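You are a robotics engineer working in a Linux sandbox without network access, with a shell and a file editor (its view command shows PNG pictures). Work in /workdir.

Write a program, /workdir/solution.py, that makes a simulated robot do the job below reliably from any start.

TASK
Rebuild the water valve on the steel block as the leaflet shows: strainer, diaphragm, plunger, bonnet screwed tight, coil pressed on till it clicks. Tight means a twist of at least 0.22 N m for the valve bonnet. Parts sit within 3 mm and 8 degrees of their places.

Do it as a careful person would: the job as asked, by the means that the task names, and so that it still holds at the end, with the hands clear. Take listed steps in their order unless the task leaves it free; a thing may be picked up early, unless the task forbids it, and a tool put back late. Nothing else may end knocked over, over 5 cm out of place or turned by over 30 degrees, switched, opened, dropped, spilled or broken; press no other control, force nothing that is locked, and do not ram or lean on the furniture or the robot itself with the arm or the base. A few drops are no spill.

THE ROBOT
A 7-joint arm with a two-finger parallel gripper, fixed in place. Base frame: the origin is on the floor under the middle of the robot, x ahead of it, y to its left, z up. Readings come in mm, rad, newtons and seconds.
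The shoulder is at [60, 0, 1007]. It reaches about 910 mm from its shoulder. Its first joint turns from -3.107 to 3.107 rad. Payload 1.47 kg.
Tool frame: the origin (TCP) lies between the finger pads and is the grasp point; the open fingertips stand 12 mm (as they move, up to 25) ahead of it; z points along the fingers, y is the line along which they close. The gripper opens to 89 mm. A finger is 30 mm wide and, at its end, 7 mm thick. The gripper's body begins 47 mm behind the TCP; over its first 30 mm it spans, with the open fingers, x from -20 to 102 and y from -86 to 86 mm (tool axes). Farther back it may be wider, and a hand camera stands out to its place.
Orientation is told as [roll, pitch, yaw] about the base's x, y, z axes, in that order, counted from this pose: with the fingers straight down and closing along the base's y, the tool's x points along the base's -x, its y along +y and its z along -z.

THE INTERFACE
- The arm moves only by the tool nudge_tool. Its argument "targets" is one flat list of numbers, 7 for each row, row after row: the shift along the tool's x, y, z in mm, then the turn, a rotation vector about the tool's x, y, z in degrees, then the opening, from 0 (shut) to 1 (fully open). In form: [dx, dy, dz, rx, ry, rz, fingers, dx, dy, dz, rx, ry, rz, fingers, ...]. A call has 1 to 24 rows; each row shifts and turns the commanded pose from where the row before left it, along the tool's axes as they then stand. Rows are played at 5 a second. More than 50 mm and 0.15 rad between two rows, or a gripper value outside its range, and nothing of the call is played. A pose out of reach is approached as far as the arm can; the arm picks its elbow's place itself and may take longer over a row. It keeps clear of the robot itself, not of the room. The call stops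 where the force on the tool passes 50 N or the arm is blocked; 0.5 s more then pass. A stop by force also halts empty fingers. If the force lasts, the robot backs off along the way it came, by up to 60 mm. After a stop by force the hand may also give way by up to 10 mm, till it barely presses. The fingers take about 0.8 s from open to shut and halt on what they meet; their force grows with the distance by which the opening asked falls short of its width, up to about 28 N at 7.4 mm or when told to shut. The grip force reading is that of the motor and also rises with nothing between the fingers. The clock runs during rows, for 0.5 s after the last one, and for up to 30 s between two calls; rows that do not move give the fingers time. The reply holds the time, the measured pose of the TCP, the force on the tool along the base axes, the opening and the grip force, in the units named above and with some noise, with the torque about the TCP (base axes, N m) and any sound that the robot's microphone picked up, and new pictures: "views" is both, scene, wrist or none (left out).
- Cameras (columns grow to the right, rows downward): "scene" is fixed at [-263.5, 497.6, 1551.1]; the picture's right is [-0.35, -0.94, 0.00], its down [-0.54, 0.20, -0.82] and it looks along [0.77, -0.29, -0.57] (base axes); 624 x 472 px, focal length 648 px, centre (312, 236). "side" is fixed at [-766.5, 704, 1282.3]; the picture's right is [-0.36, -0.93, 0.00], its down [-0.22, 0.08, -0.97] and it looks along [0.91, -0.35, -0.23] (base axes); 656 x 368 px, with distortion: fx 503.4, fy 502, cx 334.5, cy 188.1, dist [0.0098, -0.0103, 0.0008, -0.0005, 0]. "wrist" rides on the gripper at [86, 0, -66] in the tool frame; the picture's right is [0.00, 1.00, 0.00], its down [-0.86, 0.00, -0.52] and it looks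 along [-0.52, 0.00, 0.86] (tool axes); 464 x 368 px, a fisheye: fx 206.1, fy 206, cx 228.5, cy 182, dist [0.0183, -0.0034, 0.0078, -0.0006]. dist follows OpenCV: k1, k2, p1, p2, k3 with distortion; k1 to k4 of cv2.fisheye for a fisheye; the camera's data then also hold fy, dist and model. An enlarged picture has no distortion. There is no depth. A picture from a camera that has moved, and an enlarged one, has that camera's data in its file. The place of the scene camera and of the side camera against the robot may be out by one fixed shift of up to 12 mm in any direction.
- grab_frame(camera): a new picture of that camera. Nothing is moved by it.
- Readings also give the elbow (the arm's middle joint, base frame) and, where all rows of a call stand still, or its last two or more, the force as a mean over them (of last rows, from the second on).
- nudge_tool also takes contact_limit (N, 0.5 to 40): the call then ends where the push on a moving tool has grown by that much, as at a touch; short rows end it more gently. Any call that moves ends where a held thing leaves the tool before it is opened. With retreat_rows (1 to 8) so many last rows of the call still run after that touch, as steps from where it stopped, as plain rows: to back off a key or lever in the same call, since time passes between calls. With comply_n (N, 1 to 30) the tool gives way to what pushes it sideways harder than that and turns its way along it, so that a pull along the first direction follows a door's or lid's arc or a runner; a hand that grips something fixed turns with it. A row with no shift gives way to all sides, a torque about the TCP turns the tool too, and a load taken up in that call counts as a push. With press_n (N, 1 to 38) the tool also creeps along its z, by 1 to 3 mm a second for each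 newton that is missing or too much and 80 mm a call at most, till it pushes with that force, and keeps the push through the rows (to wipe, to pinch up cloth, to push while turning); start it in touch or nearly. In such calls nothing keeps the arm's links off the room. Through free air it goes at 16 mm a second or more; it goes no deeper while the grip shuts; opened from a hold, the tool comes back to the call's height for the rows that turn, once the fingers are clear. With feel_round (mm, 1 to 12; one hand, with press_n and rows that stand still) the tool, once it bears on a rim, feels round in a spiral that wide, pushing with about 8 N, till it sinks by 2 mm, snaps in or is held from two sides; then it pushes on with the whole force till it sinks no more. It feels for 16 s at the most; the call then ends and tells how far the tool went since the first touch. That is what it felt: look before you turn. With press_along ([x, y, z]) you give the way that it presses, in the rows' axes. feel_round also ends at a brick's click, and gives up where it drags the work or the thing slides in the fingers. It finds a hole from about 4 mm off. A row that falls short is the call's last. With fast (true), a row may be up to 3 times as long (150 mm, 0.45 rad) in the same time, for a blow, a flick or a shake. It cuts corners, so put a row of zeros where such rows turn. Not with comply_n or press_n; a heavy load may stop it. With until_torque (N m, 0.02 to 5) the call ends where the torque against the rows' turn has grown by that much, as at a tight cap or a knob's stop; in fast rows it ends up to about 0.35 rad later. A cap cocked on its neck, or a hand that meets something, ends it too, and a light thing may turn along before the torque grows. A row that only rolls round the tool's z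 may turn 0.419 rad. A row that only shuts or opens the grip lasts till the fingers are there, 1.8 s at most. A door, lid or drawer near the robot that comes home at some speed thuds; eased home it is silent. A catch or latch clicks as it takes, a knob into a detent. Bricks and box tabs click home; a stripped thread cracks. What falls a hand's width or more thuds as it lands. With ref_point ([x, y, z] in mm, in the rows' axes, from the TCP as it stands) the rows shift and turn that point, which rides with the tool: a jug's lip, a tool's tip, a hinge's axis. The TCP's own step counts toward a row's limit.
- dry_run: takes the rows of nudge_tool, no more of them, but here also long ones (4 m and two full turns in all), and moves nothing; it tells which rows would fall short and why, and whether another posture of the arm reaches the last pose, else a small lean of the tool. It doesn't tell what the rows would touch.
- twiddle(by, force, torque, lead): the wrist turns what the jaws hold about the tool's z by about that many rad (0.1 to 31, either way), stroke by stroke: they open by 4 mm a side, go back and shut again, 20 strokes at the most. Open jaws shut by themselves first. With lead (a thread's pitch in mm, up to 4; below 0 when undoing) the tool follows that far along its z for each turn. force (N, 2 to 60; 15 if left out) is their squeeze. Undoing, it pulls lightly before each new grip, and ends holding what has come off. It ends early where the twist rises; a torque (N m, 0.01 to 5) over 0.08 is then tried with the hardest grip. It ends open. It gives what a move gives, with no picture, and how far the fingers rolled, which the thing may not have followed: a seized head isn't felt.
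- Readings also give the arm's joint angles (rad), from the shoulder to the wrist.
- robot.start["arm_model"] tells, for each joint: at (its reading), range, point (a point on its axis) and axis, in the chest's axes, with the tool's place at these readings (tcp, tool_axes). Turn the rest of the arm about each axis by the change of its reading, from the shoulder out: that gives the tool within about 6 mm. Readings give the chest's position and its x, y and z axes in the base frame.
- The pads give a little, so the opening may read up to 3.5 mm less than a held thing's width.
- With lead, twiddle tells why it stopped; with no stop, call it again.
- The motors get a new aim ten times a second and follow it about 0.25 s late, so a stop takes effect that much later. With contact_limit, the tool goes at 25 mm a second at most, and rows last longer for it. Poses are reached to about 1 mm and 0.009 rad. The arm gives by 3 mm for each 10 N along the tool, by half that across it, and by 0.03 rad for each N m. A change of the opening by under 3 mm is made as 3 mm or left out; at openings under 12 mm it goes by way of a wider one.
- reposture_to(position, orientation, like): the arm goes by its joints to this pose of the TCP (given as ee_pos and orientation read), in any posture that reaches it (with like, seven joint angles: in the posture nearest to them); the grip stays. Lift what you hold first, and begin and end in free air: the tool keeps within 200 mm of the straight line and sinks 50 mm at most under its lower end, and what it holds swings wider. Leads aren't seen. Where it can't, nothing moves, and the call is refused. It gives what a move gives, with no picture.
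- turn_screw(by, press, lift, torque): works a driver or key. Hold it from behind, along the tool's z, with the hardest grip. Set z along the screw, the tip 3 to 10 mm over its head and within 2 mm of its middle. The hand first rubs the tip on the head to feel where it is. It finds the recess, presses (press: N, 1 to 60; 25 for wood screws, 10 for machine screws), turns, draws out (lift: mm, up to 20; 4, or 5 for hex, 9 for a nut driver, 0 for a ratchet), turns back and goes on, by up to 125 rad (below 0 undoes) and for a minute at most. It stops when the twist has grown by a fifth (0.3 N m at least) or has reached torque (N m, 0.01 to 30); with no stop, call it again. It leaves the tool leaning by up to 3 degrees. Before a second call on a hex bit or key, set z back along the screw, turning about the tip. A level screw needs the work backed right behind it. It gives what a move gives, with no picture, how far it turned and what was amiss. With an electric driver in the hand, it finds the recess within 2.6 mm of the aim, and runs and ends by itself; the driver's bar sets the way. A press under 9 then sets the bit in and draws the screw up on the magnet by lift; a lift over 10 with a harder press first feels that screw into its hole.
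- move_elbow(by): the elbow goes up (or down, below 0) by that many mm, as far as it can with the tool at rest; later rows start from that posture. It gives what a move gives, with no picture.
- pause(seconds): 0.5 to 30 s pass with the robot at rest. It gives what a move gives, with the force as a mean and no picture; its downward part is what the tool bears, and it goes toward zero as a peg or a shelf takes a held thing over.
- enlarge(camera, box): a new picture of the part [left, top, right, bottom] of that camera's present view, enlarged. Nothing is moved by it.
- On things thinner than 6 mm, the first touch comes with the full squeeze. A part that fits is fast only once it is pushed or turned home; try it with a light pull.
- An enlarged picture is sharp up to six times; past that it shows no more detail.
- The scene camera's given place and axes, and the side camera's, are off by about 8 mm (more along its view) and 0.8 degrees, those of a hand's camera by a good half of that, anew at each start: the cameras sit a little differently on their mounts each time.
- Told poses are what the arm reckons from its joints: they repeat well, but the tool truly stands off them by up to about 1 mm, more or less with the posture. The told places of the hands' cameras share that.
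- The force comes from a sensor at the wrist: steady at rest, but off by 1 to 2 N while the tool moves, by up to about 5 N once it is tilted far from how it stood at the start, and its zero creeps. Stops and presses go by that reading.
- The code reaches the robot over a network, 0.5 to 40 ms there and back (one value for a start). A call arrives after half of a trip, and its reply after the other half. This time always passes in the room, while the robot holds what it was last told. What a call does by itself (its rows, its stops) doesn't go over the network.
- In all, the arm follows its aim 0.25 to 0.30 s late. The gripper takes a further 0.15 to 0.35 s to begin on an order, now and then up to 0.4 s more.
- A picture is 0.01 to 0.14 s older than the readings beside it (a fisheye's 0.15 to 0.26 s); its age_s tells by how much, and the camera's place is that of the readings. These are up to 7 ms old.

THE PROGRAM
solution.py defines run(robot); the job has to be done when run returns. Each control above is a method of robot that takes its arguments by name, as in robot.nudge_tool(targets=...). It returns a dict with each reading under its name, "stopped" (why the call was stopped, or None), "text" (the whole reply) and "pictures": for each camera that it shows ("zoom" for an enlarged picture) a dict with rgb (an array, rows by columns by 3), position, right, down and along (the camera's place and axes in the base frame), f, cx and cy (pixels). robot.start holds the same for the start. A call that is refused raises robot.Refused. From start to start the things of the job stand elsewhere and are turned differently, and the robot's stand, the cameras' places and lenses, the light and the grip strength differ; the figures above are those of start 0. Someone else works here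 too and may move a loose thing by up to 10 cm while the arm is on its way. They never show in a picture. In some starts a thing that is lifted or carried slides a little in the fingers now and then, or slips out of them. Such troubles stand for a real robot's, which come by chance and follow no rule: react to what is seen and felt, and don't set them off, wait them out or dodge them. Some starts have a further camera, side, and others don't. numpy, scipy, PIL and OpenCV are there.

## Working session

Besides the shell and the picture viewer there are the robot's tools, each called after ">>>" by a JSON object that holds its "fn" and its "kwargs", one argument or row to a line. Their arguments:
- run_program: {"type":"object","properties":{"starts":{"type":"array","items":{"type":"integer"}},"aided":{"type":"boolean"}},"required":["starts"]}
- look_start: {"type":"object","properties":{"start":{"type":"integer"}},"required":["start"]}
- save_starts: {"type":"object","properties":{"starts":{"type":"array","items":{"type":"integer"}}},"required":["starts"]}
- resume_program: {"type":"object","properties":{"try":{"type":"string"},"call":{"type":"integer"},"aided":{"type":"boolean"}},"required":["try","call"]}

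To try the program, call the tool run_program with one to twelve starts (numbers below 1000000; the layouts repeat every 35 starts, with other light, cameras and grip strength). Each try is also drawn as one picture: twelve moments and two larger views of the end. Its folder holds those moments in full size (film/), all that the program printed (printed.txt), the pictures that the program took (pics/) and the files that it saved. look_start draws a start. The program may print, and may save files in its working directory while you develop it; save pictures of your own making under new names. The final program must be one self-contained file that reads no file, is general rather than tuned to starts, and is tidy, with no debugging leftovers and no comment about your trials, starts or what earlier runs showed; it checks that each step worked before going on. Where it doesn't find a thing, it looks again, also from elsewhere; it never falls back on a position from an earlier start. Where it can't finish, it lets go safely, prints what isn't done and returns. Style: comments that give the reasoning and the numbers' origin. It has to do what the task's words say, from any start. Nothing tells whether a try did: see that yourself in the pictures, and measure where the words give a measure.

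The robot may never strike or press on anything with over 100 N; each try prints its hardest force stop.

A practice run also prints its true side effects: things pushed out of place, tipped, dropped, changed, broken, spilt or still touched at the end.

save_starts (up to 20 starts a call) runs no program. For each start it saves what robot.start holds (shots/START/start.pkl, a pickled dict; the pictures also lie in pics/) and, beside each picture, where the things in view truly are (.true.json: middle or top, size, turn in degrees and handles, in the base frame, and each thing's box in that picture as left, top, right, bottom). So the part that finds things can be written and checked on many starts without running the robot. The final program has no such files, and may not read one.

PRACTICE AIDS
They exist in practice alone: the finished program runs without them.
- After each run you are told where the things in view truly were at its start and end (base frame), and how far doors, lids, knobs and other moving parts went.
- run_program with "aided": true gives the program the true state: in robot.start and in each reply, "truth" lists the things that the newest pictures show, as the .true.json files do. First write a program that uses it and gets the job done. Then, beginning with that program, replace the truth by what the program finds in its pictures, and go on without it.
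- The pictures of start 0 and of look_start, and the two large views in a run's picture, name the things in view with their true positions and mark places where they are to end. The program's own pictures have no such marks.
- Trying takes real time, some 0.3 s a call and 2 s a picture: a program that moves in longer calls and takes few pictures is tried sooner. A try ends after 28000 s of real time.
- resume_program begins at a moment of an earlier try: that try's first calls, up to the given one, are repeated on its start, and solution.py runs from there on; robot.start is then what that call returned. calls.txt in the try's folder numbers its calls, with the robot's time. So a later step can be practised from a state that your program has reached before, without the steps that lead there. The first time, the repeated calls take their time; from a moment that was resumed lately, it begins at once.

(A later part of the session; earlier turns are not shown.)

>>> {"fn": "run_program", "kwargs": {
  "starts": [18,21,22,23,24,25,26,27,28,29,30,31],
  "aided": true
}}

```text
start 18: the program ran to its end; ended at 535 s after 375 calls; force stops 0; side effects: none; picture: runs/027_start18/film.png
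truly, at the start (base frame, mm): water valve body middle [625.0, 314.0, 778.0], turned -110.0 degrees; inlet strainer middle [459.0, 343.0, 771.0], turned -175.0 degrees; valve diaphragm middle [397.0, 338.0, 768.0], turned -175.0 degrees; valve plunger middle [291.0, 279.0, 764.0], turned 29.0 degrees; valve bonnet middle [447.0, 280.0, 786.0], turned -175.0 degrees; solenoid coil middle [362.0, 272.0, 772.0], turned -175.0 degrees; valve parts board middle [400.0, 304.0, 757.0], turned -175.0 degrees; water valve leaflet middle [568.0, 61.0, 883.0], turned -179.0 degrees
truly, at the end (base frame, mm): water valve body middle [625.0, 314.0, 778.0], turned -110.0 degrees; inlet strainer middle [639.0, 354.0, 805.0], turned -109.0 degrees; valve diaphragm middle [618.0, 295.0, 804.0], turned 172.0 degrees; valve plunger middle [618.0, 295.0, 821.0], turned 17.0 degrees; valve bonnet middle [618.0, 295.0, 821.0], turned 86.0 degrees; solenoid coil middle [620.0, 294.0, 830.0], turned -111.0 degrees; valve parts board middle [400.0, 304.0, 757.0], turned -175.0 degrees; water valve leaflet middle [568.0, 61.0, 883.0], turned -179.0 degrees
truly, parts that move: pizza box left lid wing turns from 90 (shut) to 0 (open) degrees: 0 at the start, 0 to 0 on the way, 0 at the end; pizza box lid flap turns from 90 (shut) to 0 (open) degrees: 0 at the start, 0 to 0 on the way, 0 at the end
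MOVED [68] strainer [459.0, 343.0, 771.0] -> [478.0, 320.0, 771.0] t0 tcp [462.5, 345.3, 843.3]
fit the strainer: the strainer is not where it was
fit the coil: the coil does not rest as it seemed to
The valve is rebuilt.
real 618.2681760787964 robot 534.8

start 21: the program ran to its end; ended at 499 s after 333 calls; force stops 0; side effects: none; picture: runs/027_start21/film.png
truly, at the start (base frame, mm): water valve body middle [710.0, 150.0, 778.0], turned 71.0 degrees; inlet strainer middle [564.0, 202.0, 771.0], turned 172.0 degrees; valve diaphragm middle [476.0, 160.0, 768.0], turned 124.0 degrees; valve plunger middle [432.0, 189.0, 772.0], turned -117.0 degrees; valve bonnet middle [538.0, 143.0, 786.0], turned 172.0 degrees; solenoid coil middle [418.0, 148.0, 772.0], turned -178.0 degrees; water valve leaflet middle [658.0, -131.0, 883.0], turned -179.0 degrees; valve parts board middle [498.0, 177.0, 757.0], turned 172.0 degrees; carrot top middle [497.0, -318.0, 762.0], turned -150.0 degrees; scrap saucer middle [510.0, -340.0, 760.0], turned 0.0 degrees; lemon peel middle [535.0, -340.0, 763.0], turned 90.0 degrees; celery stub middle [498.0, -360.0, 762.0], turned -30.0 degrees
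truly, at the end (base frame, mm): water valve body middle [710.0, 150.0, 778.0], turned 71.0 degrees; inlet strainer middle [696.0, 110.0, 805.0], turned -109.0 degrees; valve diaphragm middle [717.0, 169.0, 804.0], turned 114.0 degrees; valve plunger middle [717.0, 169.0, 821.0], turned -126.0 degrees; valve bonnet middle [716.0, 169.0, 821.0], turned 68.0 degrees; solenoid coil middle [714.0, 170.0, 830.0], turned 71.0 degrees; water valve leaflet middle [658.0, -131.0, 883.0], turned -179.0 degrees; valve parts board middle [498.0, 177.0, 757.0], turned 172.0 degrees; dish sponge middle [713.0, -321.0, 766.0]; carrot top middle [497.0, -318.0, 762.0], turned -150.0 degrees
truly, parts that move: pizza box left lid wing turns from 90 (shut) to 0 (open) degrees: 0 at the start, 0 to 0 on the way, 0 at the end; pizza box lid flap turns from 90 (shut) to 0 (open) degrees: 0 at the start, 0 to 0 on the way, 0 at the end
The valve is rebuilt.
real 595.2316148281097 robot 498.7

start 22: the program ran to its end; ended at 684 s after 445 calls; force stops 0; side effects: none; picture: runs/027_start22/film.png
truly, at the start (base frame, mm): water valve body middle [658.0, 166.0, 778.0], turned 176.0 degrees; inlet strainer middle [502.0, 178.0, 771.0], turned 179.0 degrees; valve diaphragm middle [458.0, 184.0, 768.0], turned -126.0 degrees; valve plunger middle [380.0, 179.0, 772.0], turned 179.0 degrees; valve bonnet middle [485.0, 116.0, 786.0], turned 179.0 degrees; solenoid coil middle [400.0, 116.0, 772.0], turned 179.0 degrees; valve parts board middle [440.0, 144.0, 757.0], turned 179.0 degrees
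truly, at the end (base frame, mm): water valve body middle [748.0, 150.0, 778.0], turned 176.0 degrees; inlet strainer middle [790.0, 147.0, 805.0], turned -3.0 degrees; valve diaphragm middle [728.0, 151.0, 804.0], turned -129.0 degrees; valve plunger middle [728.0, 151.0, 820.0], turned 174.0 degrees; valve bonnet middle [728.0, 151.0, 821.0], turned 155.0 degrees; solenoid coil middle [727.0, 148.0, 830.0], turned 172.0 degrees; water valve leaflet middle [657.0, -71.0, 883.0], turned -174.0 degrees; valve parts board middle [440.0, 144.0, 757.0], turned 179.0 degrees; dish sponge middle [704.0, -257.0, 766.0]; carrot top middle [447.0, -268.0, 762.0], turned -150.0 degrees; lemon peel middle [485.0, -290.0, 763.0], turned 90.0 degrees; scrap saucer middle [460.0, -290.0, 760.0], turned 0.0 degrees
truly, parts that move: pizza box left lid wing turns from 90 (shut) to 0 (open) degrees: 0 at the start, 0 to 0 on the way, 0 at the end; pizza box lid turns from 90 (shut) to 0 (open) degrees: 0 at the start, 0 to 0 on the way, 0 at the end; pizza box left back ear turns from 90 (shut) to 0 (open) degrees: 0 at the start, 0 to 0 on the way, 0 at the end
MOVED [40] body [658.0, 166.0, 778.0] -> [749.0, 149.0, 778.0] t0 tcp [620.7, 87.2, 861.8]
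find the valve and the parts: the valve is not where it was
fit the bonnet: the move was stopped (stopped in row 9: the held thing left the tool; the commanded pose is now the measured one)
The valve is rebuilt.
real 761.9849283695221 robot 684.1

start 23: the program ran to its end; ended at 490 s after 331 calls; force stops 0; side effects: none; picture: runs/027_start23/film.png
truly, at the start (base frame, mm): water valve body middle [635.0, 318.0, 778.0], turned -42.0 degrees; inlet strainer middle [459.0, 323.0, 771.0], turned 179.0 degrees; valve diaphragm middle [321.0, 343.0, 768.0], turned 130.0 degrees; valve plunger middle [310.0, 236.0, 772.0], turned 65.0 degrees; valve bonnet middle [440.0, 261.0, 786.0], turned 179.0 degrees; solenoid coil middle [355.0, 262.0, 772.0], turned 179.0 degrees; valve parts board middle [396.0, 290.0, 757.0], turned 179.0 degrees; water valve leaflet middle [632.0, 53.0, 883.0], turned 178.0 degrees
truly, at the end (base frame, mm): water valve body middle [635.0, 318.0, 778.0], turned -42.0 degrees; inlet strainer middle [604.0, 347.0, 805.0], turned 138.0 degrees; valve diaphragm middle [650.0, 305.0, 804.0], turned 129.0 degrees; valve plunger middle [650.0, 305.0, 821.0], turned 61.0 degrees; valve bonnet middle [649.0, 305.0, 821.0], turned 85.0 degrees; solenoid coil middle [651.0, 307.0, 830.0], turned -42.0 degrees; water valve leaflet middle [632.0, 53.0, 883.0], turned 178.0 degrees; valve parts board middle [396.0, 290.0, 757.0], turned 179.0 degrees; dish sponge middle [629.0, -156.0, 766.0]
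truly, parts that move: pizza box lid flap turns from 90 (shut) to 0 (open) degrees: 0 at the start, 0 to 0 on the way, 0 at the end; pizza box left lid wing turns from 90 (shut) to 0 (open) degrees: 0 at the start, 0 to 0 on the way, 0 at the end; pizza box lid turns from 90 (shut) to 0 (open) degrees: 0 at the start, 0 to 0 on the way, 0 at the end
MOVED [68] strainer [459.0, 323.0, 771.0] -> [407.0, 331.0, 771.0] t0 tcp [464.4, 323.0, 843.8]
fit the strainer: the strainer is not where it was
The valve is rebuilt.
real 573.096391916275 robot 489.7

start 24: the program ran to its end; ended at 495 s after 319 calls; force stops 0; side effects: none; picture: runs/027_start24/film.png
truly, at the start (base frame, mm): water valve body middle [664.0, 173.0, 778.0], turned -173.0 degrees; inlet strainer middle [500.0, 232.0, 771.0], turned -175.0 degrees; valve diaphragm middle [438.0, 227.0, 768.0], turned -175.0 degrees; valve plunger middle [415.0, 153.0, 772.0], turned -82.0 degrees; valve bonnet middle [488.0, 169.0, 786.0], turned -175.0 degrees; solenoid coil middle [368.0, 151.0, 772.0], turned -56.0 degrees; valve parts board middle [441.0, 193.0, 757.0], turned -175.0 degrees; water valve leaflet middle [720.0, -36.0, 883.0], turned 179.0 degrees
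truly, at the end (base frame, mm): water valve body middle [736.0, 159.0, 778.0], turned -173.0 degrees; inlet strainer middle [778.0, 164.0, 805.0], turned 8.0 degrees; valve diaphragm middle [716.0, 156.0, 804.0], turned 175.0 degrees; valve plunger middle [716.0, 157.0, 821.0], turned -77.0 degrees; valve bonnet middle [716.0, 156.0, 821.0], turned 91.0 degrees; solenoid coil middle [716.0, 153.0, 830.0], turned -173.0 degrees; valve parts board middle [441.0, 193.0, 757.0], turned -175.0 degrees; water valve leaflet middle [720.0, -36.0, 883.0], turned 179.0 degrees
truly, parts that move: spray bottle trigger turns from 0 (shut) to 20 (open) degrees: -0 at the start, -0 to -0 on the way, -0 at the end; pizza box left lid wing turns from 90 (shut) to 0 (open) degrees: 0 at the start, 0 to 0 on the way, 0 at the end; pizza box lid flap turns from 90 (shut) to 0 (open) degrees: 0 at the start, 0 to 0 on the way, 0 at the end; pizza box lid turns from 90 (shut) to 0 (open) degrees: 0 at the start, 0 to 0 on the way, 0 at the end
MOVED [42] body [664.0, 173.0, 778.0] -> [736.0, 159.0, 778.0] t0 tcp [625.5, 96.6, 858.6]
find the valve and the parts: the valve is not where it was
The valve is rebuilt.
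real 571.6555488109589 robot 495.0

start 25: the program ran to its end; ended at 584 s after 369 calls; force stops 0; side effects: none; picture: runs/027_start25/film.png
truly, at the start (base frame, mm): water valve body middle [311.0, 561.0, 778.0], turned 74.0 degrees; inlet strainer middle [339.0, 407.0, 771.0], turned -96.0 degrees; valve diaphragm middle [333.0, 357.0, 768.0], turned -50.0 degrees; valve plunger middle [343.0, 314.0, 772.0], turned -32.0 degrees; valve bonnet middle [402.0, 363.0, 781.0], turned -137.0 degrees; solenoid coil middle [339.0, 262.0, 773.0], turned -126.0 degrees; valve parts board middle [366.0, 342.0, 757.0], turned -96.0 degrees; water valve leaflet middle [618.0, 525.0, 883.0], turned -86.0 degrees
truly, at the end (base frame, mm): water valve body middle [311.0, 561.0, 778.0], turned 74.0 degrees; inlet strainer middle [299.0, 521.0, 805.0], turned 74.0 degrees; valve diaphragm middle [316.0, 580.0, 804.0], turned -53.0 degrees; valve plunger middle [316.0, 581.0, 821.0], turned -40.0 degrees; valve bonnet middle [317.0, 580.0, 821.0], turned 14.0 degrees; solenoid coil middle [314.0, 581.0, 830.0], turned 74.0 degrees; valve parts board middle [366.0, 342.0, 757.0], turned -96.0 degrees; water valve leaflet middle [618.0, 525.0, 883.0], turned -86.0 degrees
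MOVED [81] bonnet [400.0, 365.0, 781.0] -> [386.0, 373.0, 781.0] t90 tcp [338.5, 411.6, 815.7]
MOVED [82] bonnet [386.0, 373.0, 781.0] -> [409.0, 346.0, 775.0] t114 tcp [338.7, 412.2, 860.2]
The valve is rebuilt.
real 738.0999057292938 robot 583.6

start 26: the program ran to its end; ended at 609 s after 386 calls; force stops 0; side effects: none; picture: runs/027_start26/film.png
truly, at the start (base frame, mm): water valve body middle [684.0, 205.0, 778.0], turned 91.0 degrees; inlet strainer middle [500.0, 323.0, 759.0], turned 176.0 degrees; valve diaphragm middle [493.0, 255.0, 768.0], turned 174.0 degrees; valve plunger middle [409.0, 290.0, 772.0], turned 39.0 degrees; valve bonnet middle [491.0, 193.0, 781.0], turned 31.0 degrees; solenoid coil middle [424.0, 218.0, 772.0], turned 173.0 degrees; valve parts board middle [490.0, 221.0, 757.0], turned 174.0 degrees
truly, at the end (base frame, mm): water valve body middle [684.0, 206.0, 778.0], turned 91.0 degrees; inlet strainer middle [685.0, 163.0, 805.0], turned -89.0 degrees; valve diaphragm middle [683.0, 226.0, 804.0], turned 165.0 degrees; valve plunger middle [684.0, 226.0, 820.0], turned 44.0 degrees; valve bonnet middle [683.0, 226.0, 821.0], turned -33.0 degrees; solenoid coil middle [680.0, 226.0, 830.0], turned 91.0 degrees; water valve leaflet middle [626.0, -15.0, 883.0], turned -174.0 degrees; valve parts board middle [490.0, 221.0, 757.0], turned 174.0 degrees
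MOVED [187] bonnet [490.0, 195.0, 781.0] -> [477.0, 219.0, 780.0] t90 tcp [492.0, 250.0, 812.9]
The valve is rebuilt.
real 727.1932828426361 robot 609.5

start 27: the program ran to its end; ended at 551 s after 413 calls; force stops 0; side effects: none; picture: runs/027_start27/film.png
truly, at the start (base frame, mm): water valve body middle [669.0, 195.0, 778.0], turned -6.0 degrees; inlet strainer middle [507.0, 264.0, 771.0], turned -180.0 degrees; valve diaphragm middle [445.0, 264.0, 768.0], turned 180.0 degrees; valve plunger middle [335.0, 189.0, 764.0], turned 116.0 degrees; valve bonnet middle [490.0, 202.0, 786.0], turned 180.0 degrees; solenoid coil middle [411.0, 194.0, 772.0], turned -66.0 degrees; valve parts board middle [445.0, 230.0, 757.0], turned -180.0 degrees
truly, at the end (base frame, mm): water valve body middle [668.0, 193.0, 778.0], turned -8.0 degrees; inlet strainer middle [626.0, 199.0, 805.0], turned 172.0 degrees; valve diaphragm middle [688.0, 190.0, 803.0], turned 170.0 degrees; valve plunger middle [688.0, 191.0, 820.0], turned 106.0 degrees; valve bonnet middle [688.0, 190.0, 821.0], turned 40.0 degrees; solenoid coil middle [688.0, 193.0, 830.0], turned -8.0 degrees; water valve leaflet middle [635.0, -17.0, 883.0], turned 175.0 degrees; valve parts board middle [445.0, 230.0, 757.0], turned -180.0 degrees; carrot top middle [447.0, -218.0, 762.0], turned -150.0 degrees; lemon peel middle [485.0, -240.0, 763.0], turned 90.0 degrees; scrap saucer middle [460.0, -240.0, 760.0], turned 0.0 degrees
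truly, parts that move: pizza box lid flap turns from 90 (shut) to 0 (open) degrees: 0 at the start, 0 to 0 on the way, 0 at the end
fit the plunger: the plunger is not where it was
The valve is rebuilt.
real 723.8729901313782 robot 550.9

start 28: the program ran to its end; ended at 541 s after 358 calls; force stops 0; side effects: none; picture: runs/027_start28/film.png
truly, at the start (base frame, mm): water valve body middle [691.0, 311.0, 778.0], turned -82.0 degrees; inlet strainer middle [475.0, 149.0, 759.0], turned 20.0 degrees; valve diaphragm middle [531.0, 306.0, 768.0], turned -99.0 degrees; valve plunger middle [403.0, 312.0, 772.0], turned -158.0 degrees; valve bonnet middle [533.0, 250.0, 786.0], turned -178.0 degrees; solenoid coil middle [470.0, 296.0, 772.0], turned 62.0 degrees; valve parts board middle [487.0, 277.0, 757.0], turned -178.0 degrees; water valve leaflet middle [704.0, 38.0, 883.0], turned -179.0 degrees
truly, at the end (base frame, mm): water valve body middle [691.0, 311.0, 778.0], turned -82.0 degrees; inlet strainer middle [685.0, 352.0, 805.0], turned -82.0 degrees; valve diaphragm middle [694.0, 291.0, 804.0], turned -102.0 degrees; valve plunger middle [694.0, 291.0, 821.0], turned -159.0 degrees; valve bonnet middle [694.0, 291.0, 821.0], turned 78.0 degrees; solenoid coil middle [697.0, 291.0, 830.0], turned -82.0 degrees; water valve leaflet middle [704.0, 38.0, 883.0], turned -179.0 degrees; valve parts board middle [487.0, 277.0, 757.0], turned -178.0 degrees; carrot top middle [497.0, -168.0, 762.0], turned -150.0 degrees; lemon peel middle [535.0, -190.0, 763.0], turned 90.0 degrees
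truly, parts that move: pizza box left lid wing turns from 90 (shut) to 0 (open) degrees: 0 at the start, 0 to 0 on the way, 0 at the end; pizza box left back ear turns from 90 (shut) to 0 (open) degrees: 0 at the start, 0 to 0 on the way, 0 at the end; pizza box lid flap turns from 90 (shut) to 0 (open) degrees: 0 at the start, 0 to 0 on the way, 0 at the end
MOVED [188] bonnet [533.0, 250.0, 786.0] -> [482.0, 241.0, 786.0] t0 tcp [518.5, 233.8, 862.9]
MOVED [189] bonnet [482.0, 241.0, 786.0] -> [466.0, 238.0, 786.0] t0 tcp [518.8, 233.0, 862.8]
The valve is rebuilt.
real 597.4076781272888 robot 541.1

start 29: the program ran to its end; ended at 559 s after 430 calls; force stops 0; side effects: none; picture: runs/027_start29/film.png
truly, at the start (base frame, mm): water valve body middle [708.0, 206.0, 778.0], turned 129.0 degrees; inlet strainer middle [554.0, 236.0, 771.0], turned 172.0 degrees; valve diaphragm middle [492.0, 245.0, 768.0], turned 172.0 degrees; valve plunger middle [395.0, 169.0, 772.0], turned 164.0 degrees; valve bonnet middle [528.0, 177.0, 786.0], turned 172.0 degrees; solenoid coil middle [464.0, 199.0, 772.0], turned 105.0 degrees; carrot top middle [497.0, -218.0, 762.0], turned -150.0 degrees; celery stub middle [498.0, -260.0, 762.0], turned -30.0 degrees; scrap saucer middle [510.0, -240.0, 760.0], turned 0.0 degrees; lemon peel middle [535.0, -240.0, 763.0], turned 90.0 degrees; water valve leaflet middle [676.0, -16.0, 883.0], turned -179.0 degrees
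truly, at the end (base frame, mm): water valve body middle [706.0, 206.0, 778.0], turned 130.0 degrees; inlet strainer middle [733.0, 175.0, 805.0], turned 130.0 degrees; valve diaphragm middle [693.0, 222.0, 804.0], turned -176.0 degrees; valve plunger middle [693.0, 222.0, 821.0], turned 154.0 degrees; valve bonnet middle [693.0, 222.0, 821.0], turned 82.0 degrees; solenoid coil middle [691.0, 220.0, 830.0], turned 130.0 degrees; water valve leaflet middle [676.0, -16.0, 883.0], turned -179.0 degrees; valve parts board middle [487.0, 212.0, 757.0], turned 172.0 degrees; carrot top middle [497.0, -218.0, 762.0], turned -150.0 degrees; dish sponge middle [716.0, -237.0, 766.0]; lemon peel middle [535.0, -240.0, 763.0], turned 90.0 degrees; scrap saucer middle [510.0, -240.0, 760.0], turned 0.0 degrees; celery stub middle [498.0, -260.0, 762.0], turned -30.0 degrees
MOVED [103] coil [464.0, 199.0, 772.0] -> [436.0, 210.0, 772.0] t0 tcp [487.9, 246.5, 847.7]
The valve is rebuilt.
real 689.7421278953552 robot 559.4

start 30: the program ran to its end; ended at 465 s after 315 calls; force stops 0; side effects: none; picture: runs/027_start30/film.png
truly, at the start (base frame, mm): water valve body middle [713.0, 294.0, 778.0], turned -179.0 degrees; inlet strainer middle [563.0, 246.0, 771.0], turned -179.0 degrees; valve diaphragm middle [501.0, 245.0, 768.0], turned -179.0 degrees; valve plunger middle [533.0, 249.0, 772.0], turned -8.0 degrees; valve bonnet middle [547.0, 184.0, 786.0], turned -179.0 degrees; solenoid coil middle [462.0, 182.0, 772.0], turned -179.0 degrees; valve parts board middle [501.0, 211.0, 757.0], turned -179.0 degrees
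truly, at the end (base frame, mm): water valve body middle [713.0, 294.0, 778.0], turned -179.0 degrees; inlet strainer middle [755.0, 294.0, 805.0], turned 1.0 degrees; valve diaphragm middle [693.0, 294.0, 804.0], turned -178.0 degrees; valve plunger middle [693.0, 294.0, 821.0], turned -9.0 degrees; valve bonnet middle [693.0, 294.0, 821.0], turned 93.0 degrees; solenoid coil middle [693.0, 291.0, 830.0], turned -180.0 degrees; valve parts board middle [501.0, 211.0, 757.0], turned -179.0 degrees; water valve leaflet middle [691.0, 10.0, 883.0], turned 175.0 degrees
truly, parts that move: pizza box left lid wing turns from 90 (shut) to 0 (open) degrees: 0 at the start, 0 to 0 on the way, 0 at the end; pizza box lid flap turns from 90 (shut) to 0 (open) degrees: 0 at the start, 0 to 0 on the way, 0 at the end
The valve is rebuilt.
real 559.4613544940948 robot 464.8

start 31: the program ran to its end; ended at 486 s after 331 calls; force stops 0; side effects: none; picture: runs/027_start31/film.png
truly, at the start (base frame, mm): water valve body middle [463.0, 362.0, 778.0], turned -79.0 degrees; inlet strainer middle [465.0, 212.0, 771.0], turned -90.0 degrees; valve diaphragm middle [450.0, 159.0, 768.0], turned 12.0 degrees; valve plunger middle [509.0, 72.0, 772.0], turned 19.0 degrees; valve bonnet middle [527.0, 195.0, 786.0], turned -90.0 degrees; solenoid coil middle [528.0, 110.0, 772.0], turned -90.0 degrees; valve parts board middle [499.0, 150.0, 757.0], turned -90.0 degrees; water valve leaflet middle [712.0, 431.0, 883.0], turned -98.0 degrees
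truly, at the end (base frame, mm): water valve body middle [462.0, 362.0, 778.0], turned -79.0 degrees; inlet strainer middle [455.0, 403.0, 805.0], turned -80.0 degrees; valve diaphragm middle [466.0, 342.0, 804.0], turned 5.0 degrees; valve plunger middle [466.0, 343.0, 821.0], turned 17.0 degrees; valve bonnet middle [466.0, 342.0, 821.0], turned 177.0 degrees; solenoid coil middle [469.0, 343.0, 830.0], turned -80.0 degrees; valve parts board middle [499.0, 150.0, 757.0], turned -90.0 degrees; water valve leaflet middle [712.0, 431.0, 883.0], turned -98.0 degrees
The valve is rebuilt.
real 591.4798045158386 robot 486.1
```

```bash
cd /workdir && grep -h "stance" runs/027_*/dbg.txt | awk '{ if ($5>1.2||$5<-1.2||$7>1.5) print $0}'; echo ---18; awk '/survey coil/{f=1} f' runs/027_start18/dbg.txt | cut -c1-200 | head -14; echo ---27;  grep -n "plunger" runs/027_start27/dbg.txt | cut -c1-170 | head -40; echo ---22;  awk '/take coil/{f=1} f' runs/027_start22/dbg.txt | grep -v track_body | cut -c1-220; echo --- 29; grep -c . runs/027_start29/dbg.txt; grep "hunt\|make_room\|put_down" runs/027_start29/dbg.txt | cut -c1-150
```

```text
    stance strainer 0.49 rise -0.2 lean 1.8 err [-0.52 -0.27 -0.25] y2.9/-174.0 t2.0/0
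    stance plunger 0.63 rise 1.0 lean 2.1 err [ 0.38 -0.51  0.21] y1.1/29.0 t2.5/0
    stance coil 0.57 rise 0.6 lean 3.2 err [ 0.08 -0.31 -0.2 ] y-176.3/-175.0 t3.3/0
    stance coil 0.66 rise 0.3 lean 2.3 err [ 0.25 -0.37 -0.14] y-175.6/-175.0 t2.3/0
    stance plunger 0.63 rise -0.5 lean 2.6 err [-2.14 -0.41  0.25] y-1.5/-117.0 t2.7/0
    stance bonnet 0.68 rise -1.3 lean 0.2 err [ 0.37 -0.82 -1.18] y2.4/179.0 t0.3/0
    stance diaphragm 0.63 rise -0.3 lean 2.0 err [0.48 1.55 0.5 ] y-4.0/-175.0 t1.9/0
    stance coil 0.62 rise 0.5 lean 1.9 err [ 1.11 -0.44  0.53] y-89.4/-90.0 t2.1/0
---18
  [430s pic 98 cpu 0.1] survey coil 
  [442s pic 99 cpu 0.4] measure coil 0.81 err [ 0.85 -0.58 -0.49] y-174.4/-175.0 t1.7/0
  [450s pic 101 cpu 0.4] measure coil 0.86 err [-0.43  0.   -0.78] y-174.5/-175.0 t0.3/0
    stance coil 0.57 rise 0.6 lean 3.2 err [ 0.08 -0.31 -0.2 ] y-176.3/-175.0 t3.3/0
fit the coil: the coil does not rest as it seemed to
  [454s pic 101 cpu 0.0] recover 
  [457s pic 103 cpu 0.4] measure coil 0.90 err [ 0.83 -1.34  0.22] y-174.6/-175.0 t0.7/0
  [457s pic 103 cpu 0.6] survey coil 
  [467s pic 104 cpu 0.4] measure coil 0.91 err [ 0.76 -0.19 -0.04] y-174.4/-175.0 t0.4/0
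  [474s pic 106 cpu 0.4] measure coil 0.84 err [-0.08 -0.25 -0.46] y-174.5/-175.0 t0.1/0
    stance coil 0.66 rise 0.3 lean 2.3 err [ 0.25 -0.37 -0.14] y-175.6/-175.0 t2.3/0
  [481s pic 106 cpu 1.0] take coil w32.0 tilt 0 q7 2.26
  [481s pic 106 cpu 1.2] fetch coil 
  [481s pic 107 cpu 0.3] see_in_hand [0.81, 0.81, 0.81] w32.0 in_hand [-0.78  0.08 33.75] sl0.3 seat [ 105.42 -234.3   -41.63] err [-0.91  0.38 -0.47] y-173.8/-175.0 t0.5/0 TH[ 2.75 -0.85 19.29]
---27
14:  [51s pic 17 cpu 0.1] measure plunger 0.73 err [49.07 73.18  7.99] y0.0/116.0 t0.6/0
15:  [51s pic 17 cpu 0.7] hunt plunger err [49.07 73.18  7.99] y0.0/116.0 t0.6/0
36:  [105s pic 34 cpu 0.1] measure plunger 0.41 err [52.84 74.11  8.04] y0.0/116.0 t1.1/0
37:  [105s pic 35 cpu 0.2] measure plunger 0.41 err [52.82 74.02  7.99] y-0.0/116.0 t0.2/0
38:  [105s pic 36 cpu 0.1] measure plunger 0.09 err [146.21 -18.95  -0.96] y65.5/116.0 t89.5/0
39:  [105s pic 37 cpu 0.1] measure plunger 0.00 err [270.86  22.93   3.93] y-174.5/116.0 t89.9/0
40:  [105s pic 37 cpu 7.9] hunt plunger None TRUE [335.0, 189.0, 764.0] y116.0 t0
53:  [146s pic 46 cpu 0.2] survey plunger 
54:  [153s pic 47 cpu 0.1] measure plunger 0.84 err [48.3  74.27  6.82] y-0.2/116.0 t4.3/0
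55:  [153s pic 49 cpu 0.1] measure plunger 0.80 err [48.27 74.22  6.84] y-0.2/116.0 t4.2/0
56:  [161s pic 50 cpu 0.1] measure plunger 0.33 err [43.67 74.92  8.04] y0.0/116.0 t1.1/0
57:fit the plunger: the plunger is not where it was
59:  [167s pic 52 cpu 0.1] measure plunger 0.65 err [49.42 72.28  9.66] y3.3/116.0 t4.4/0
60:  [167s pic 53 cpu 0.1] measure plunger 0.83 err [-0.68 -1.54 -0.09] y0.0/116.0 t0.3/0
61:  [167s pic 53 cpu 0.8] hunt plunger err [-0.68 -1.54 -0.09] y0.0/116.0 t0.3/0
62:  [167s pic 53 cpu 0.9] survey plunger 
63:  [172s pic 54 cpu 0.1] measure plunger 0.91 err [-1.26 -0.74 -0.13] y0.0/116.0 t0.3/0
64:  [172s pic 56 cpu 0.1] measure plunger 0.91 err [-1.26 -0.79 -0.13] y0.0/116.0 t0.3/0
65:  [180s pic 57 cpu 0.1] measure plunger 0.86 err [-0.72 -0.42 -0.15] y0.0/116.0 t0.5/0
66:    stance plunger 0.89 rise 0.7 lean 0.1 err [-1.38 -0.62  0.53] y-0.4/116.0 t0.6/0
67:  [185s pic 57 cpu 0.6] take plunger w9.9 tilt 9 q7 -2.38
68:  [185s pic 57 cpu 1.3] fetch plunger 
72:  [198s pic 60 cpu 0.8] insert plunger tilt 8 q7 -2.69
75:  [206s pic 64 cpu 0.4] seated plunger True [0.87, 0.87, 0.65] [-0.16 -0.2  -0.05] y-0.0 t0.2 err [-1.16  0.37 -0.12] y-5.3/111.0 t0.2/0
---22
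  [618s pic 123 cpu 1.2] take coil w32.0 tilt 0 q7 1.64
  [618s pic 123 cpu 1.6] fetch coil 
  [618s pic 124 cpu 0.3] see_in_hand [0.83, 0.83, 0.82] w32.0 in_hand [-0.62 -0.25 32.82] sl0.4 seat [324.77  52.38 -42.4 ] err [ 0.94  0.62 -0.64] y179.3/179.0 t0.4/0 TH[ 3.11  0.67 18.2 ]
  [626s pic 125 cpu 0.3] see_in_hand [0.81, 0.81, 0.81] w32.0 in_hand [-0.6  -0.63 32.58] sl0.5 seat [-0.66 -0.1  39.93] err [ 0.92 -0.12 -0.28] y176.2/176.0 t0.0/0 TH[ 2.46  0.27 18.32]
      [631] nudge_tool stopped: stopped in row 22: the force on the tool changed by as much as was ask F=[-0.4, 0.0, 0.5] T=[0.06, 0.02, -0.01]
  [635s pic 126 cpu 1.0] insert coil tilt 1 q7 2.11
  [645s pic 130 cpu 1.2] seated coil True [0.71, 0.69, 0.68] [-0.19  0.27 -0.19] y-3.4 t0.4 err [ 1.35 -0.46 -0.38] y172.9/172.0 t0.4/0
      [656] nudge_tool stopped: stopped in row 10: the force on the tool changed by as much as was ask F=[-0.1, -0.3, 1.0] T=[0.08, 0.04, -0.01]
      [661] nudge_tool stopped: stopped in row 24: the force on the tool changed by as much as was ask F=[0.0, 0.2, 0.8] T=[0.05, 0.01, -0.02]
      [661] HEARD snap
      move: gap [-1.04 -0.14  1.2 ] [-0.11  0.23 -0.31] q [ 0.03  0.89  0.38  0.98 -0.3   1.32 -0.11] dq [-0.01 -0.01 -0.    0.03  0.   -0.02 -0.  ]
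  [663s pic 131 cpu 0.1] press_home coil 
  [669s pic 135 cpu 0.8] seated strainer True [0.78, 0.8, 0.64] [-0.23 -0.24 -0.08] y0.8 t0.0 err [ 0.37 -0.04  0.2 ] y177.3/-3.0 t0.0/0
  [677s pic 139 cpu 1.2] seated coil True [0.9, 0.9, 0.85] [ 0.03 -0.23 -0.55] y-4.5 t0.3 err [ 0.73 -0.11 -0.06] y171.6/172.0 t0.3/0
The valve is rebuilt.
real 761.9849283695221 robot 684.1
--- 29
172
  [48s pic 13 cpu 0.6] hunt coil err [ 0.07  0.17 -0.74] y105.1/105.0 t0.3/0
  [48s pic 14 cpu 0.5] hunt diaphragm err [ 0.43  0.74 -0.63] y-0.0/172.0 t0.4/0
  [48s pic 15 cpu 0.6] hunt strainer err [-0.21  1.47 -0.33] y172.7/172.0 t0.8/0
  [48s pic 16 cpu 0.8] hunt bonnet err [ 0.55  1.38 -0.6 ] y-2.5/172.0 t0.3/0
  [48s pic 17 cpu 0.6] hunt plunger err [ 0.04  0.57 -0.66] y-0.0/164.0 t0.4/0
  [131s pic 45 cpu 1.1] hunt coil err [-0.3   1.72 -0.82] y108.3/108.0 t0.1/0
```

```bash
cd /workdir && cat build.sh && wc -l src/*.py && cat src/1_*.py src/2_*.py
```

```text
#!/bin/bash
cd /workdir; python3 - "$@" <<'P'
import glob,sys
fs=sorted(glob.glob('src/[1-9]_*.py'))
if 'dbg' in sys.argv: fs+=['dev/tail.py','dev/tail2.py']
open('solution.py','w').write('\n\n\n'.join(open(f).read().strip('\n') for f in fs)+'\n')
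P
python3 -c "import solution" 
   214 src/1_geometry.py
   141 src/2_models.py
   289 src/3_vision.py
   156 src/4_arm.py
   285 src/5_bench.py
   248 src/6_finder.py
   304 src/7_hands.py
   266 src/8_job.py
  1903 total
"""Rebuilds the water valve: strainer, diaphragm, plunger, bonnet and coil.

Every thing is a small model made of tubes and boxes. It is found by searching
pictures for the model's edges and measured by fitting those edges. The same
models keep the hand and the arm clear of everything that is not being handled.

Lengths are in mm, angles in rad, forces in N. A pose is a 4 x 4 matrix, in the
base frame unless its name says otherwise.
"""
from contextlib import suppress
from functools import partial
from itertools import chain, product

import cv2
import numpy as np
from numpy.linalg import inv, norm
from scipy.spatial import cKDTree
from scipy.spatial.transform import Rotation

DEG = np.pi / 180
UP = np.array([0.0, 0.0, 1.0])
FINGERS_DOWN = np.diag([-1.0, 1.0, -1.0])  # the tool's axes at orientation zero


class GiveUp(Exception):
    """The job cannot be finished; the message says why."""


class Upset(Exception):
    """A step went wrong in a way that a fresh look and another go may mend."""


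# ---------------------------------------------------------------- poses

def turn(x=0.0, y=0.0, z=0.0):
    """The pose that turns by the rotation vector (x, y, z)."""
    pose = np.eye(4)
    pose[:3, :3] = cv2.Rodrigues(np.array([x, y, z], float))[0]
    return pose


def shift(x=0.0, y=0.0, z=0.0):
    pose = np.eye(4)
    pose[:3, 3] = x, y, z
    return pose


def pose_of(position, axes=np.eye(3)):
    pose = shift(*position)
    pose[:3, :3] = axes
    return pose


def nudged(six):
    """The pose made of a shift (first three) and a rotation vector (last three)."""
    return shift(*six[:3]) @ turn(*six[3:])


def rotvec(pose):
    return Rotation.from_matrix(pose[:3, :3]).as_rotvec()


def carry(pose, points):
    return points @ pose[:3, :3].T + pose[:3, 3]


def unit(vectors):
    return vectors / np.maximum(norm(vectors, axis=-1, keepdims=True), 1e-9)


def wrap(angle, period=2 * np.pi):
    return (angle + period / 2) % period - period / 2


def heading(vector):
    return np.arctan2(vector[1], vector[0])


def tilt_of(pose):
    """How far the pose's z axis stands from upright."""
    return np.arccos(np.clip(pose[2, 2], -1, 1))


def circle(count):
    return np.arange(count) * 2 * np.pi / count


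def grid(reach, step):
    """Level offsets on a square grid that covers +-reach."""
    ticks = np.arange(-reach + step / 2, reach, step)
    return np.array([(x, y, 0.0) for x in ticks for y in ticks])


# ---------------------------------------------------------------- solids

SKIN = 0.25  # a line of sight that grazes a solid by less than this still passes


def slab_span(start, way, low, high):
    """The stretch of start + t * way that lies between low and high."""
    way = np.where(np.abs(way) < 1e-9, 1e-9, way)
    a, b = (low - start) / way, (high - start) / way
    return np.minimum(a, b), np.maximum(a, b)


class Box:
    def __init__(self, xs, ys, zs):
        self.low, self.high = np.sort(np.array([xs, ys, zs], float), axis=1).T

    def hides(self, points, ways):
        first, last = slab_span(points, ways, self.low + SKIN, self.high - SKIN)
        return np.maximum(first.max(1), 0) < np.minimum(last.min(1), 1)

    def distance(self, points):
        out = np.maximum(self.low - points, points - self.high)
        return norm(np.maximum(out, 0), axis=-1) + np.minimum(out.max(-1), 0)

    def surface(self, step):
        ticks = [np.linspace(a, b, int((b - a) / step) + 2) for a, b in zip(self.low, self.high)]
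        points = np.stack(np.meshgrid(*ticks), -1).reshape(-1, 3)
        return points[self.distance(points) > -1e-6]


class Tube:
    """An upright cylinder about (x, 0), hollow if it has a bore."""

    def __init__(self, radius, zs, bore=0.0, x=0.0):
        self.radius, self.zs, self.bore, self.axis = radius, zs, bore, np.array([x, 0.0])

    def span_within(self, radius, points, ways):
        off, ways = points[:, :2] - self.axis, ways[:, :2]
        square = (ways ** 2).sum(1) + 1e-9
        nearest = -(off * ways).sum(1) / square
        half = np.sqrt(np.maximum(nearest ** 2 - ((off ** 2).sum(1) - radius ** 2) / square, 0))
        return nearest - half, nearest + half

    def hides(self, points, ways):
        first, last = slab_span(points[:, 2], ways[:, 2], self.zs[0] + SKIN, self.zs[1] - SKIN)
        enters, leaves = self.span_within(self.radius - SKIN, points, ways)
        first, last = np.maximum(np.maximum(first, enters), 0), np.minimum(np.minimum(last, leaves), 1)
        if not self.bore:
            return first < last
        enters, leaves = self.span_within(self.bore + SKIN, points, ways)
        return (first < last) & ((first < enters) | (last > leaves))

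    def distance(self, points):
        aside = norm(points[..., :2] - self.axis, axis=-1) - self.radius
        along = np.maximum(self.zs[0] - points[..., 2], points[..., 2] - self.zs[1])
        return np.hypot(np.maximum(aside, 0), np.maximum(along, 0)) + np.minimum(np.maximum(aside, along), 0)

    def surface(self, step):
        heights = np.linspace(*self.zs, int((self.zs[1] - self.zs[0]) / step) + 2)
        return np.vstack([ring(self.radius, z, self.axis[0], step)[:, :3] for z in heights])


# An edge is a table of samples: three columns for a point, three for the edge's direction there.

def ring(radius, z, x=0.0, step=2.0):
    angles = circle(max(16, int(2 * np.pi * radius / step)))
    cos, sin = np.cos(angles), np.sin(angles)
    return np.c_[x + radius * cos, radius * sin, z + 0 * cos, -sin, cos, 0 * cos]


def line(a, b, step=2.0):
    a, b = np.array(a, float), np.array(b, float)
    count = max(2, int(norm(b - a) / step))
    along = (np.arange(count) + 1.0) / (count + 1)  # corners are left out: they have no direction
    return np.c_[a + along[:, None] * (b - a), np.tile(unit(b - a), (count, 1))]


def rectangle(xs, ys, z, step=2.0):
    corners = [(xs[0], ys[0], z), (xs[1], ys[0], z), (xs[1], ys[1], z), (xs[0], ys[1], z)]
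    return np.vstack([line(corners[i - 1], corners[i], step) for i in range(4)])


def box_edges(xs, ys, zs):
    posts = [line((x, y, zs[0]), (x, y, zs[1])) for x in xs for y in ys]
    return np.vstack(posts + [rectangle(xs, ys, z) for z in zs])


class Thing:
    """Solids and their visible edges, in the thing's own frame, and where it is (None: not known)."""

    def __init__(self, name, solids, edges=(), walls=(), pose=None):
        self.name, self.solids, self.walls, self.pose = name, solids, walls, pose
        self.edges = np.vstack([np.zeros((0, 6)), *edges])
        self.squeeze = 1.0  # a soft thing is narrower along its y while it is held

    def hides(self, points, eye, pose=None):
        back = inv(self.pose if pose is None else pose)
        points = carry(back, points)
        ways = carry(back, eye) - points
        return np.any([solid.hides(points, ways) for solid in self.solids], axis=0)

    def distance(self, points):
        points = carry(inv(self.pose), points)
        return np.min([solid.distance(points) for solid in self.solids], axis=0)

    def outline(self, pose, eye, others=()):
        """The edge samples that show from eye, with the two sides of each round wall."""
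        own_eye = carry(inv(pose), eye)
        edges = [self.edges]
        for radius, low, high in self.walls:
            spread = np.arccos(min(1.0, radius / max(norm(own_eye[:2]), 1e-6)))
            for angle in heading(own_eye) + spread, heading(own_eye) - spread:
                x, y = radius * np.cos(angle), radius * np.sin(angle)
                edges.append(line((x, y, low), (x, y, high)))
        edges = np.vstack(edges)
        edges = edges[~self.hides(carry(pose, edges[:, :3]), eye, pose)] * np.tile([1, self.squeeze, 1], 2)
        for other in others:
            edges = edges[~other.hides(carry(pose, edges[:, :3]), eye)]
        return edges


# ---------------------------------------------------------------- the things
# Sizes are the parts' own, measured in close pictures to about 0.2 mm.

INLET_X, CHAMBER_X = -42.0, 20.0
BOARD_SIZE, BOARD_FLOOR, BOARD_RIM = (200.0, 140.0), 8.0, 14.0


def valve_body():
    """Origin under the middle of the steel block, x towards the outlet, the label at -y."""
    solids = [Box((-85, 85), (-55, 55), (0, 13)), Box((-56, 56), (-28, 28), (13, 15.7)),
              Box((INLET_X, CHAMBER_X), (-10, 10), (15, 36)), Box((CHAMBER_X, 66), (-6, 6), (24, 36)),
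              Tube(18, (15, 44), x=CHAMBER_X), Tube(18, (44, 53), 14.3, CHAMBER_X),
              Tube(13, (15, 42), x=INLET_X), Tube(13, (42, 55), 9.5, INLET_X)]
    edges = [rectangle((-85, 85), (-55, 55), 12.8, 6), rectangle((-42, 42), (-48, -34), 14.2, 4),
             rectangle((-55.9, 55.9), (-27.9, 27.9), 15.7, 5),
             ring(18, 53.2, CHAMBER_X), ring(14.3, 52.7, CHAMBER_X), ring(3.9, 44, CHAMBER_X),
             ring(13, 56, INLET_X), ring(9.5, 54.75, INLET_X), ring(5.9, 42.1, INLET_X)]
    return Thing("valve body", solids, edges)


def parts_board():
    """A tray with a ring-shaped socket on its floor. The ring's edges tell which way round it lies."""
    xs, ys = [(-side / 2, side / 2) for side in BOARD_SIZE]
    rims = [Box((x, x - 4 * np.sign(x)), ys, (0, BOARD_RIM)) for x in xs]
    rims += [Box(xs, (y, y - 4 * np.sign(y)), (0, BOARD_RIM)) for y in ys]
    socket = Box((51.5, 69.5), (-42.5, -24.5), (0, 15))
    edges = [ring(radius, 15, step=1.5) + (60.5, -33.5, 0, 0, 0, 0) for radius in (6, 9)]
    return Thing("board", [Box(xs, ys, (0, BOARD_FLOOR)), *rims, socket], edges)


class Part(Thing):
    """A valve part. Its origin is the middle of its base and z is its axis.

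    seat     its origin in the body's frame when it has been put in
    mouth    the height in that frame at which its base can first meet the valve
    rim      the lowest height in that frame at which its base can be caught on a rim
    grip     from above: (width held, fingertips' height over the base, place on the pads along tool x)
    waists   from the side: (width held, from, to along the axis)
    tips     the angles from upright, in degrees, at which it can also come to rest
    rights   the lean, in degrees, from which it safely rocks upright: well short of its tipping point
    key      the edges that show its turn about z, and repeat the turn after which it looks the same
    soft     whether it flattens in the grip (to a little over half its width) and springs back
    """

    def __init__(self, name, solids, edges, walls, seat, mouth, rim, grip, waists, tips, rights,
                 colour=None, key=(), repeat=0.0, soft=False):
        super().__init__(name, solids, [*edges, *key], walls)
        self.seat, self.mouth, self.rim, self.grip, self.waists = shift(*seat), mouth, rim, grip, waists
        self.tips, self.rights, self.colour, self.soft = tips, rights * DEG, colour, soft
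        self.key, self.repeat = Thing("key", solids, key), repeat
        self.skin = np.vstack([solid.surface(4.0) for solid in solids])
        self.height = self.skin[:, 2].max()
        self.size = norm(self.skin - self.height / 2 * UP, axis=1).max()
        self.mirages = []  # places where it seemed to be, but a closer look said no

    def middle(self, pose=None):
        return carry(self.pose if pose is None else pose, self.height / 2 * UP)

    def spins(self, degrees):
        return [turn(z=spin) for spin in np.arange(0, self.repeat or 1e-3, degrees * DEG)]

    def resting(self, pose):
        """The pose moved so that the part's middle is over the origin and it touches the ground there."""
        return shift(*-self.middle(pose)[:2], -carry(pose, self.skin)[:, 2].min()) @ pose

    def stances(self, tip):
        """The ways to rest on level ground with the axis tipped by so many degrees."""
        lying = 0 < tip < 180
        return [self.resting(turn(z=yaw) @ turn(y=tip * DEG) @ spin)
                for yaw in circle(24 if lying else 1) for spin in self.spins(60 if lying else 20)]


def valve_parts():
    """In the leaflet's order. Tab along the body, terminal away from the label: both are yaw 0."""
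    tab = (-7.4, 7.4), (-1.95, 1.95), (12.9, 26.4)
    terminal = (-8.9, 8.9), (13, 21.9), (8.1, 23.8)
    pins = [line((x, 22, 18.4), (x, 28, 18.4), 1.5) for x in (-5.4, -4.6, 4.6, 5.4)]
    strainer = Part(
        "strainer", [Tube(9.1, (0, 12.9)), Box(*tab)],
        [ring(9.1, z) for z in (1.15, 2.8, 10.7, 12.9)], [(9.1, 1, 12.9)],
        seat=(INLET_X, 0, 42), mouth=56, rim=51, grip=(3.9, 16.5, 5), waists=[(18.2, 1, 12.9)],
        tips=(90,), rights=24, colour="blue", key=[box_edges(*tab)], repeat=np.pi)
    diaphragm = Part(
        "diaphragm", [Tube(14, (0, 3.2)), Tube(8, (3, 12.5)), Tube(8, (12.5, 19.5), 5.6)],
        [ring(14, 3), ring(8, 4.1), ring(8, 20.1), ring(5.55, 18.9)], [(8, 4.1, 20)],
        seat=(CHAMBER_X, 0, 44), mouth=54, rim=51, grip=(16, 12.5, 4), waists=[(16, 4, 20), (28, 0, 3.2)],
        tips=(110, 180), rights=48, colour="black", soft=True)
    plunger = Part(
        "plunger", [Tube(5, (0, 26.8)), Tube(3.8, (26, 28))],
        [ring(5, z, step=1.5) for z in (0.8, 12.8, 14.4, 26.8)] + [ring(3.8, 28, step=1.5)], [(5, 1, 26.8)],
        seat=(CHAMBER_X, 0, 57), mouth=64, rim=63, grip=(10, 13, 5), waists=[(10, 1, 26.8)],
        tips=(90,), rights=10)
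    bonnet = Part(
        "bonnet", [Tube(22.7, (0, 19), 19), Tube(22.7, (12, 19)), Tube(13, (19, 23)), Tube(7.5, (23, 54.5)),
                   Tube(5.9, (54, 56))],
        [ring(23, 0.3), ring(23, 19.1), ring(13, 23.1), ring(13, 20.1), ring(7.5, 23.1), ring(7.5, 54.5),
         ring(5.9, 56)], [(23, 0.5, 19), (7.5, 23, 54.5)],
        seat=(CHAMBER_X, 0, 51), mouth=86, rim=54, grip=(46, 8, 0), waists=[(15, 24, 54.5)],
        tips=(90, 113), rights=20)
    coil = Part(
        "coil", [Tube(16, (0, 27.2), 8), Box(*terminal)],
        [ring(16, z) for z in (2.85, 25.15, 27.15)] + [ring(8, 28), ring(8, 0)], [(16, 1, 27)],
        seat=(CHAMBER_X, 0, 67.8), mouth=100, rim=75, grip=(32, 9, 0), waists=[(32, 1, 27)],
        tips=(90, 180), rights=28, colour="red", key=[box_edges(*terminal), *pins], repeat=2 * np.pi)
    return [strainer, diaphragm, plunger, bonnet, coil]


FULL_OPENING = 88.7
EMPTY = 1.2  # shut fingers with nothing between them read less than this
PAD_HALF = 15.0
CAMERA_AT = np.array([86.0, 0.0, -66.0])


def fingertip(opening):
    """How far the tips stand ahead of the TCP: 55 mm links carry them, 12 mm open and 25 mm shut."""
    return np.sqrt(55 ** 2 - (opening / 2 - 8.9) ** 2) - 30


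def finger_boxes(opening):
    """Each finger's pad, its backing, and the link that rises outward from it."""
    boxes, tip = [], fingertip(opening)
    for side in -1, 1:
        for half, inner, outer, front, back in ((PAD_HALF, 0, 7, 0, 40), (8, 7, 13.5, 9, 50),
                                                (14, 0, 22, 40, 75), (6, 20, 36, 48, 95), (6, 36, 51, 57, 100)):
            ys = side * (opening / 2 + inner), side * (opening / 2 + outer)
            boxes.append(Box((-half, half), ys, (tip - back, tip - front)))
    return boxes


# The gripper's body and flange, the box on its back, the camera and the camera's strut.
HAND_BOXES = [Box((-26, 26), (-52, 52), (-85, -47)), Box((-38, 38), (-53, 53), (-200, -85)),
              Box((-56, -30), (-17, 17), (-120, -83)), Box((74, 108), (-13, 13), (-99, -66)),
              Box((38, 76), (-7, 7), (-128, -90))]
HAND_SKIN = np.vstack([box.surface(22.0) for box in HAND_BOXES])


def hand_skin(opening):
    return np.vstack([HAND_SKIN] + [box.surface(7.0 if i % 5 < 2 else 14.0)
                                    for i, box in enumerate(finger_boxes(opening))])
```

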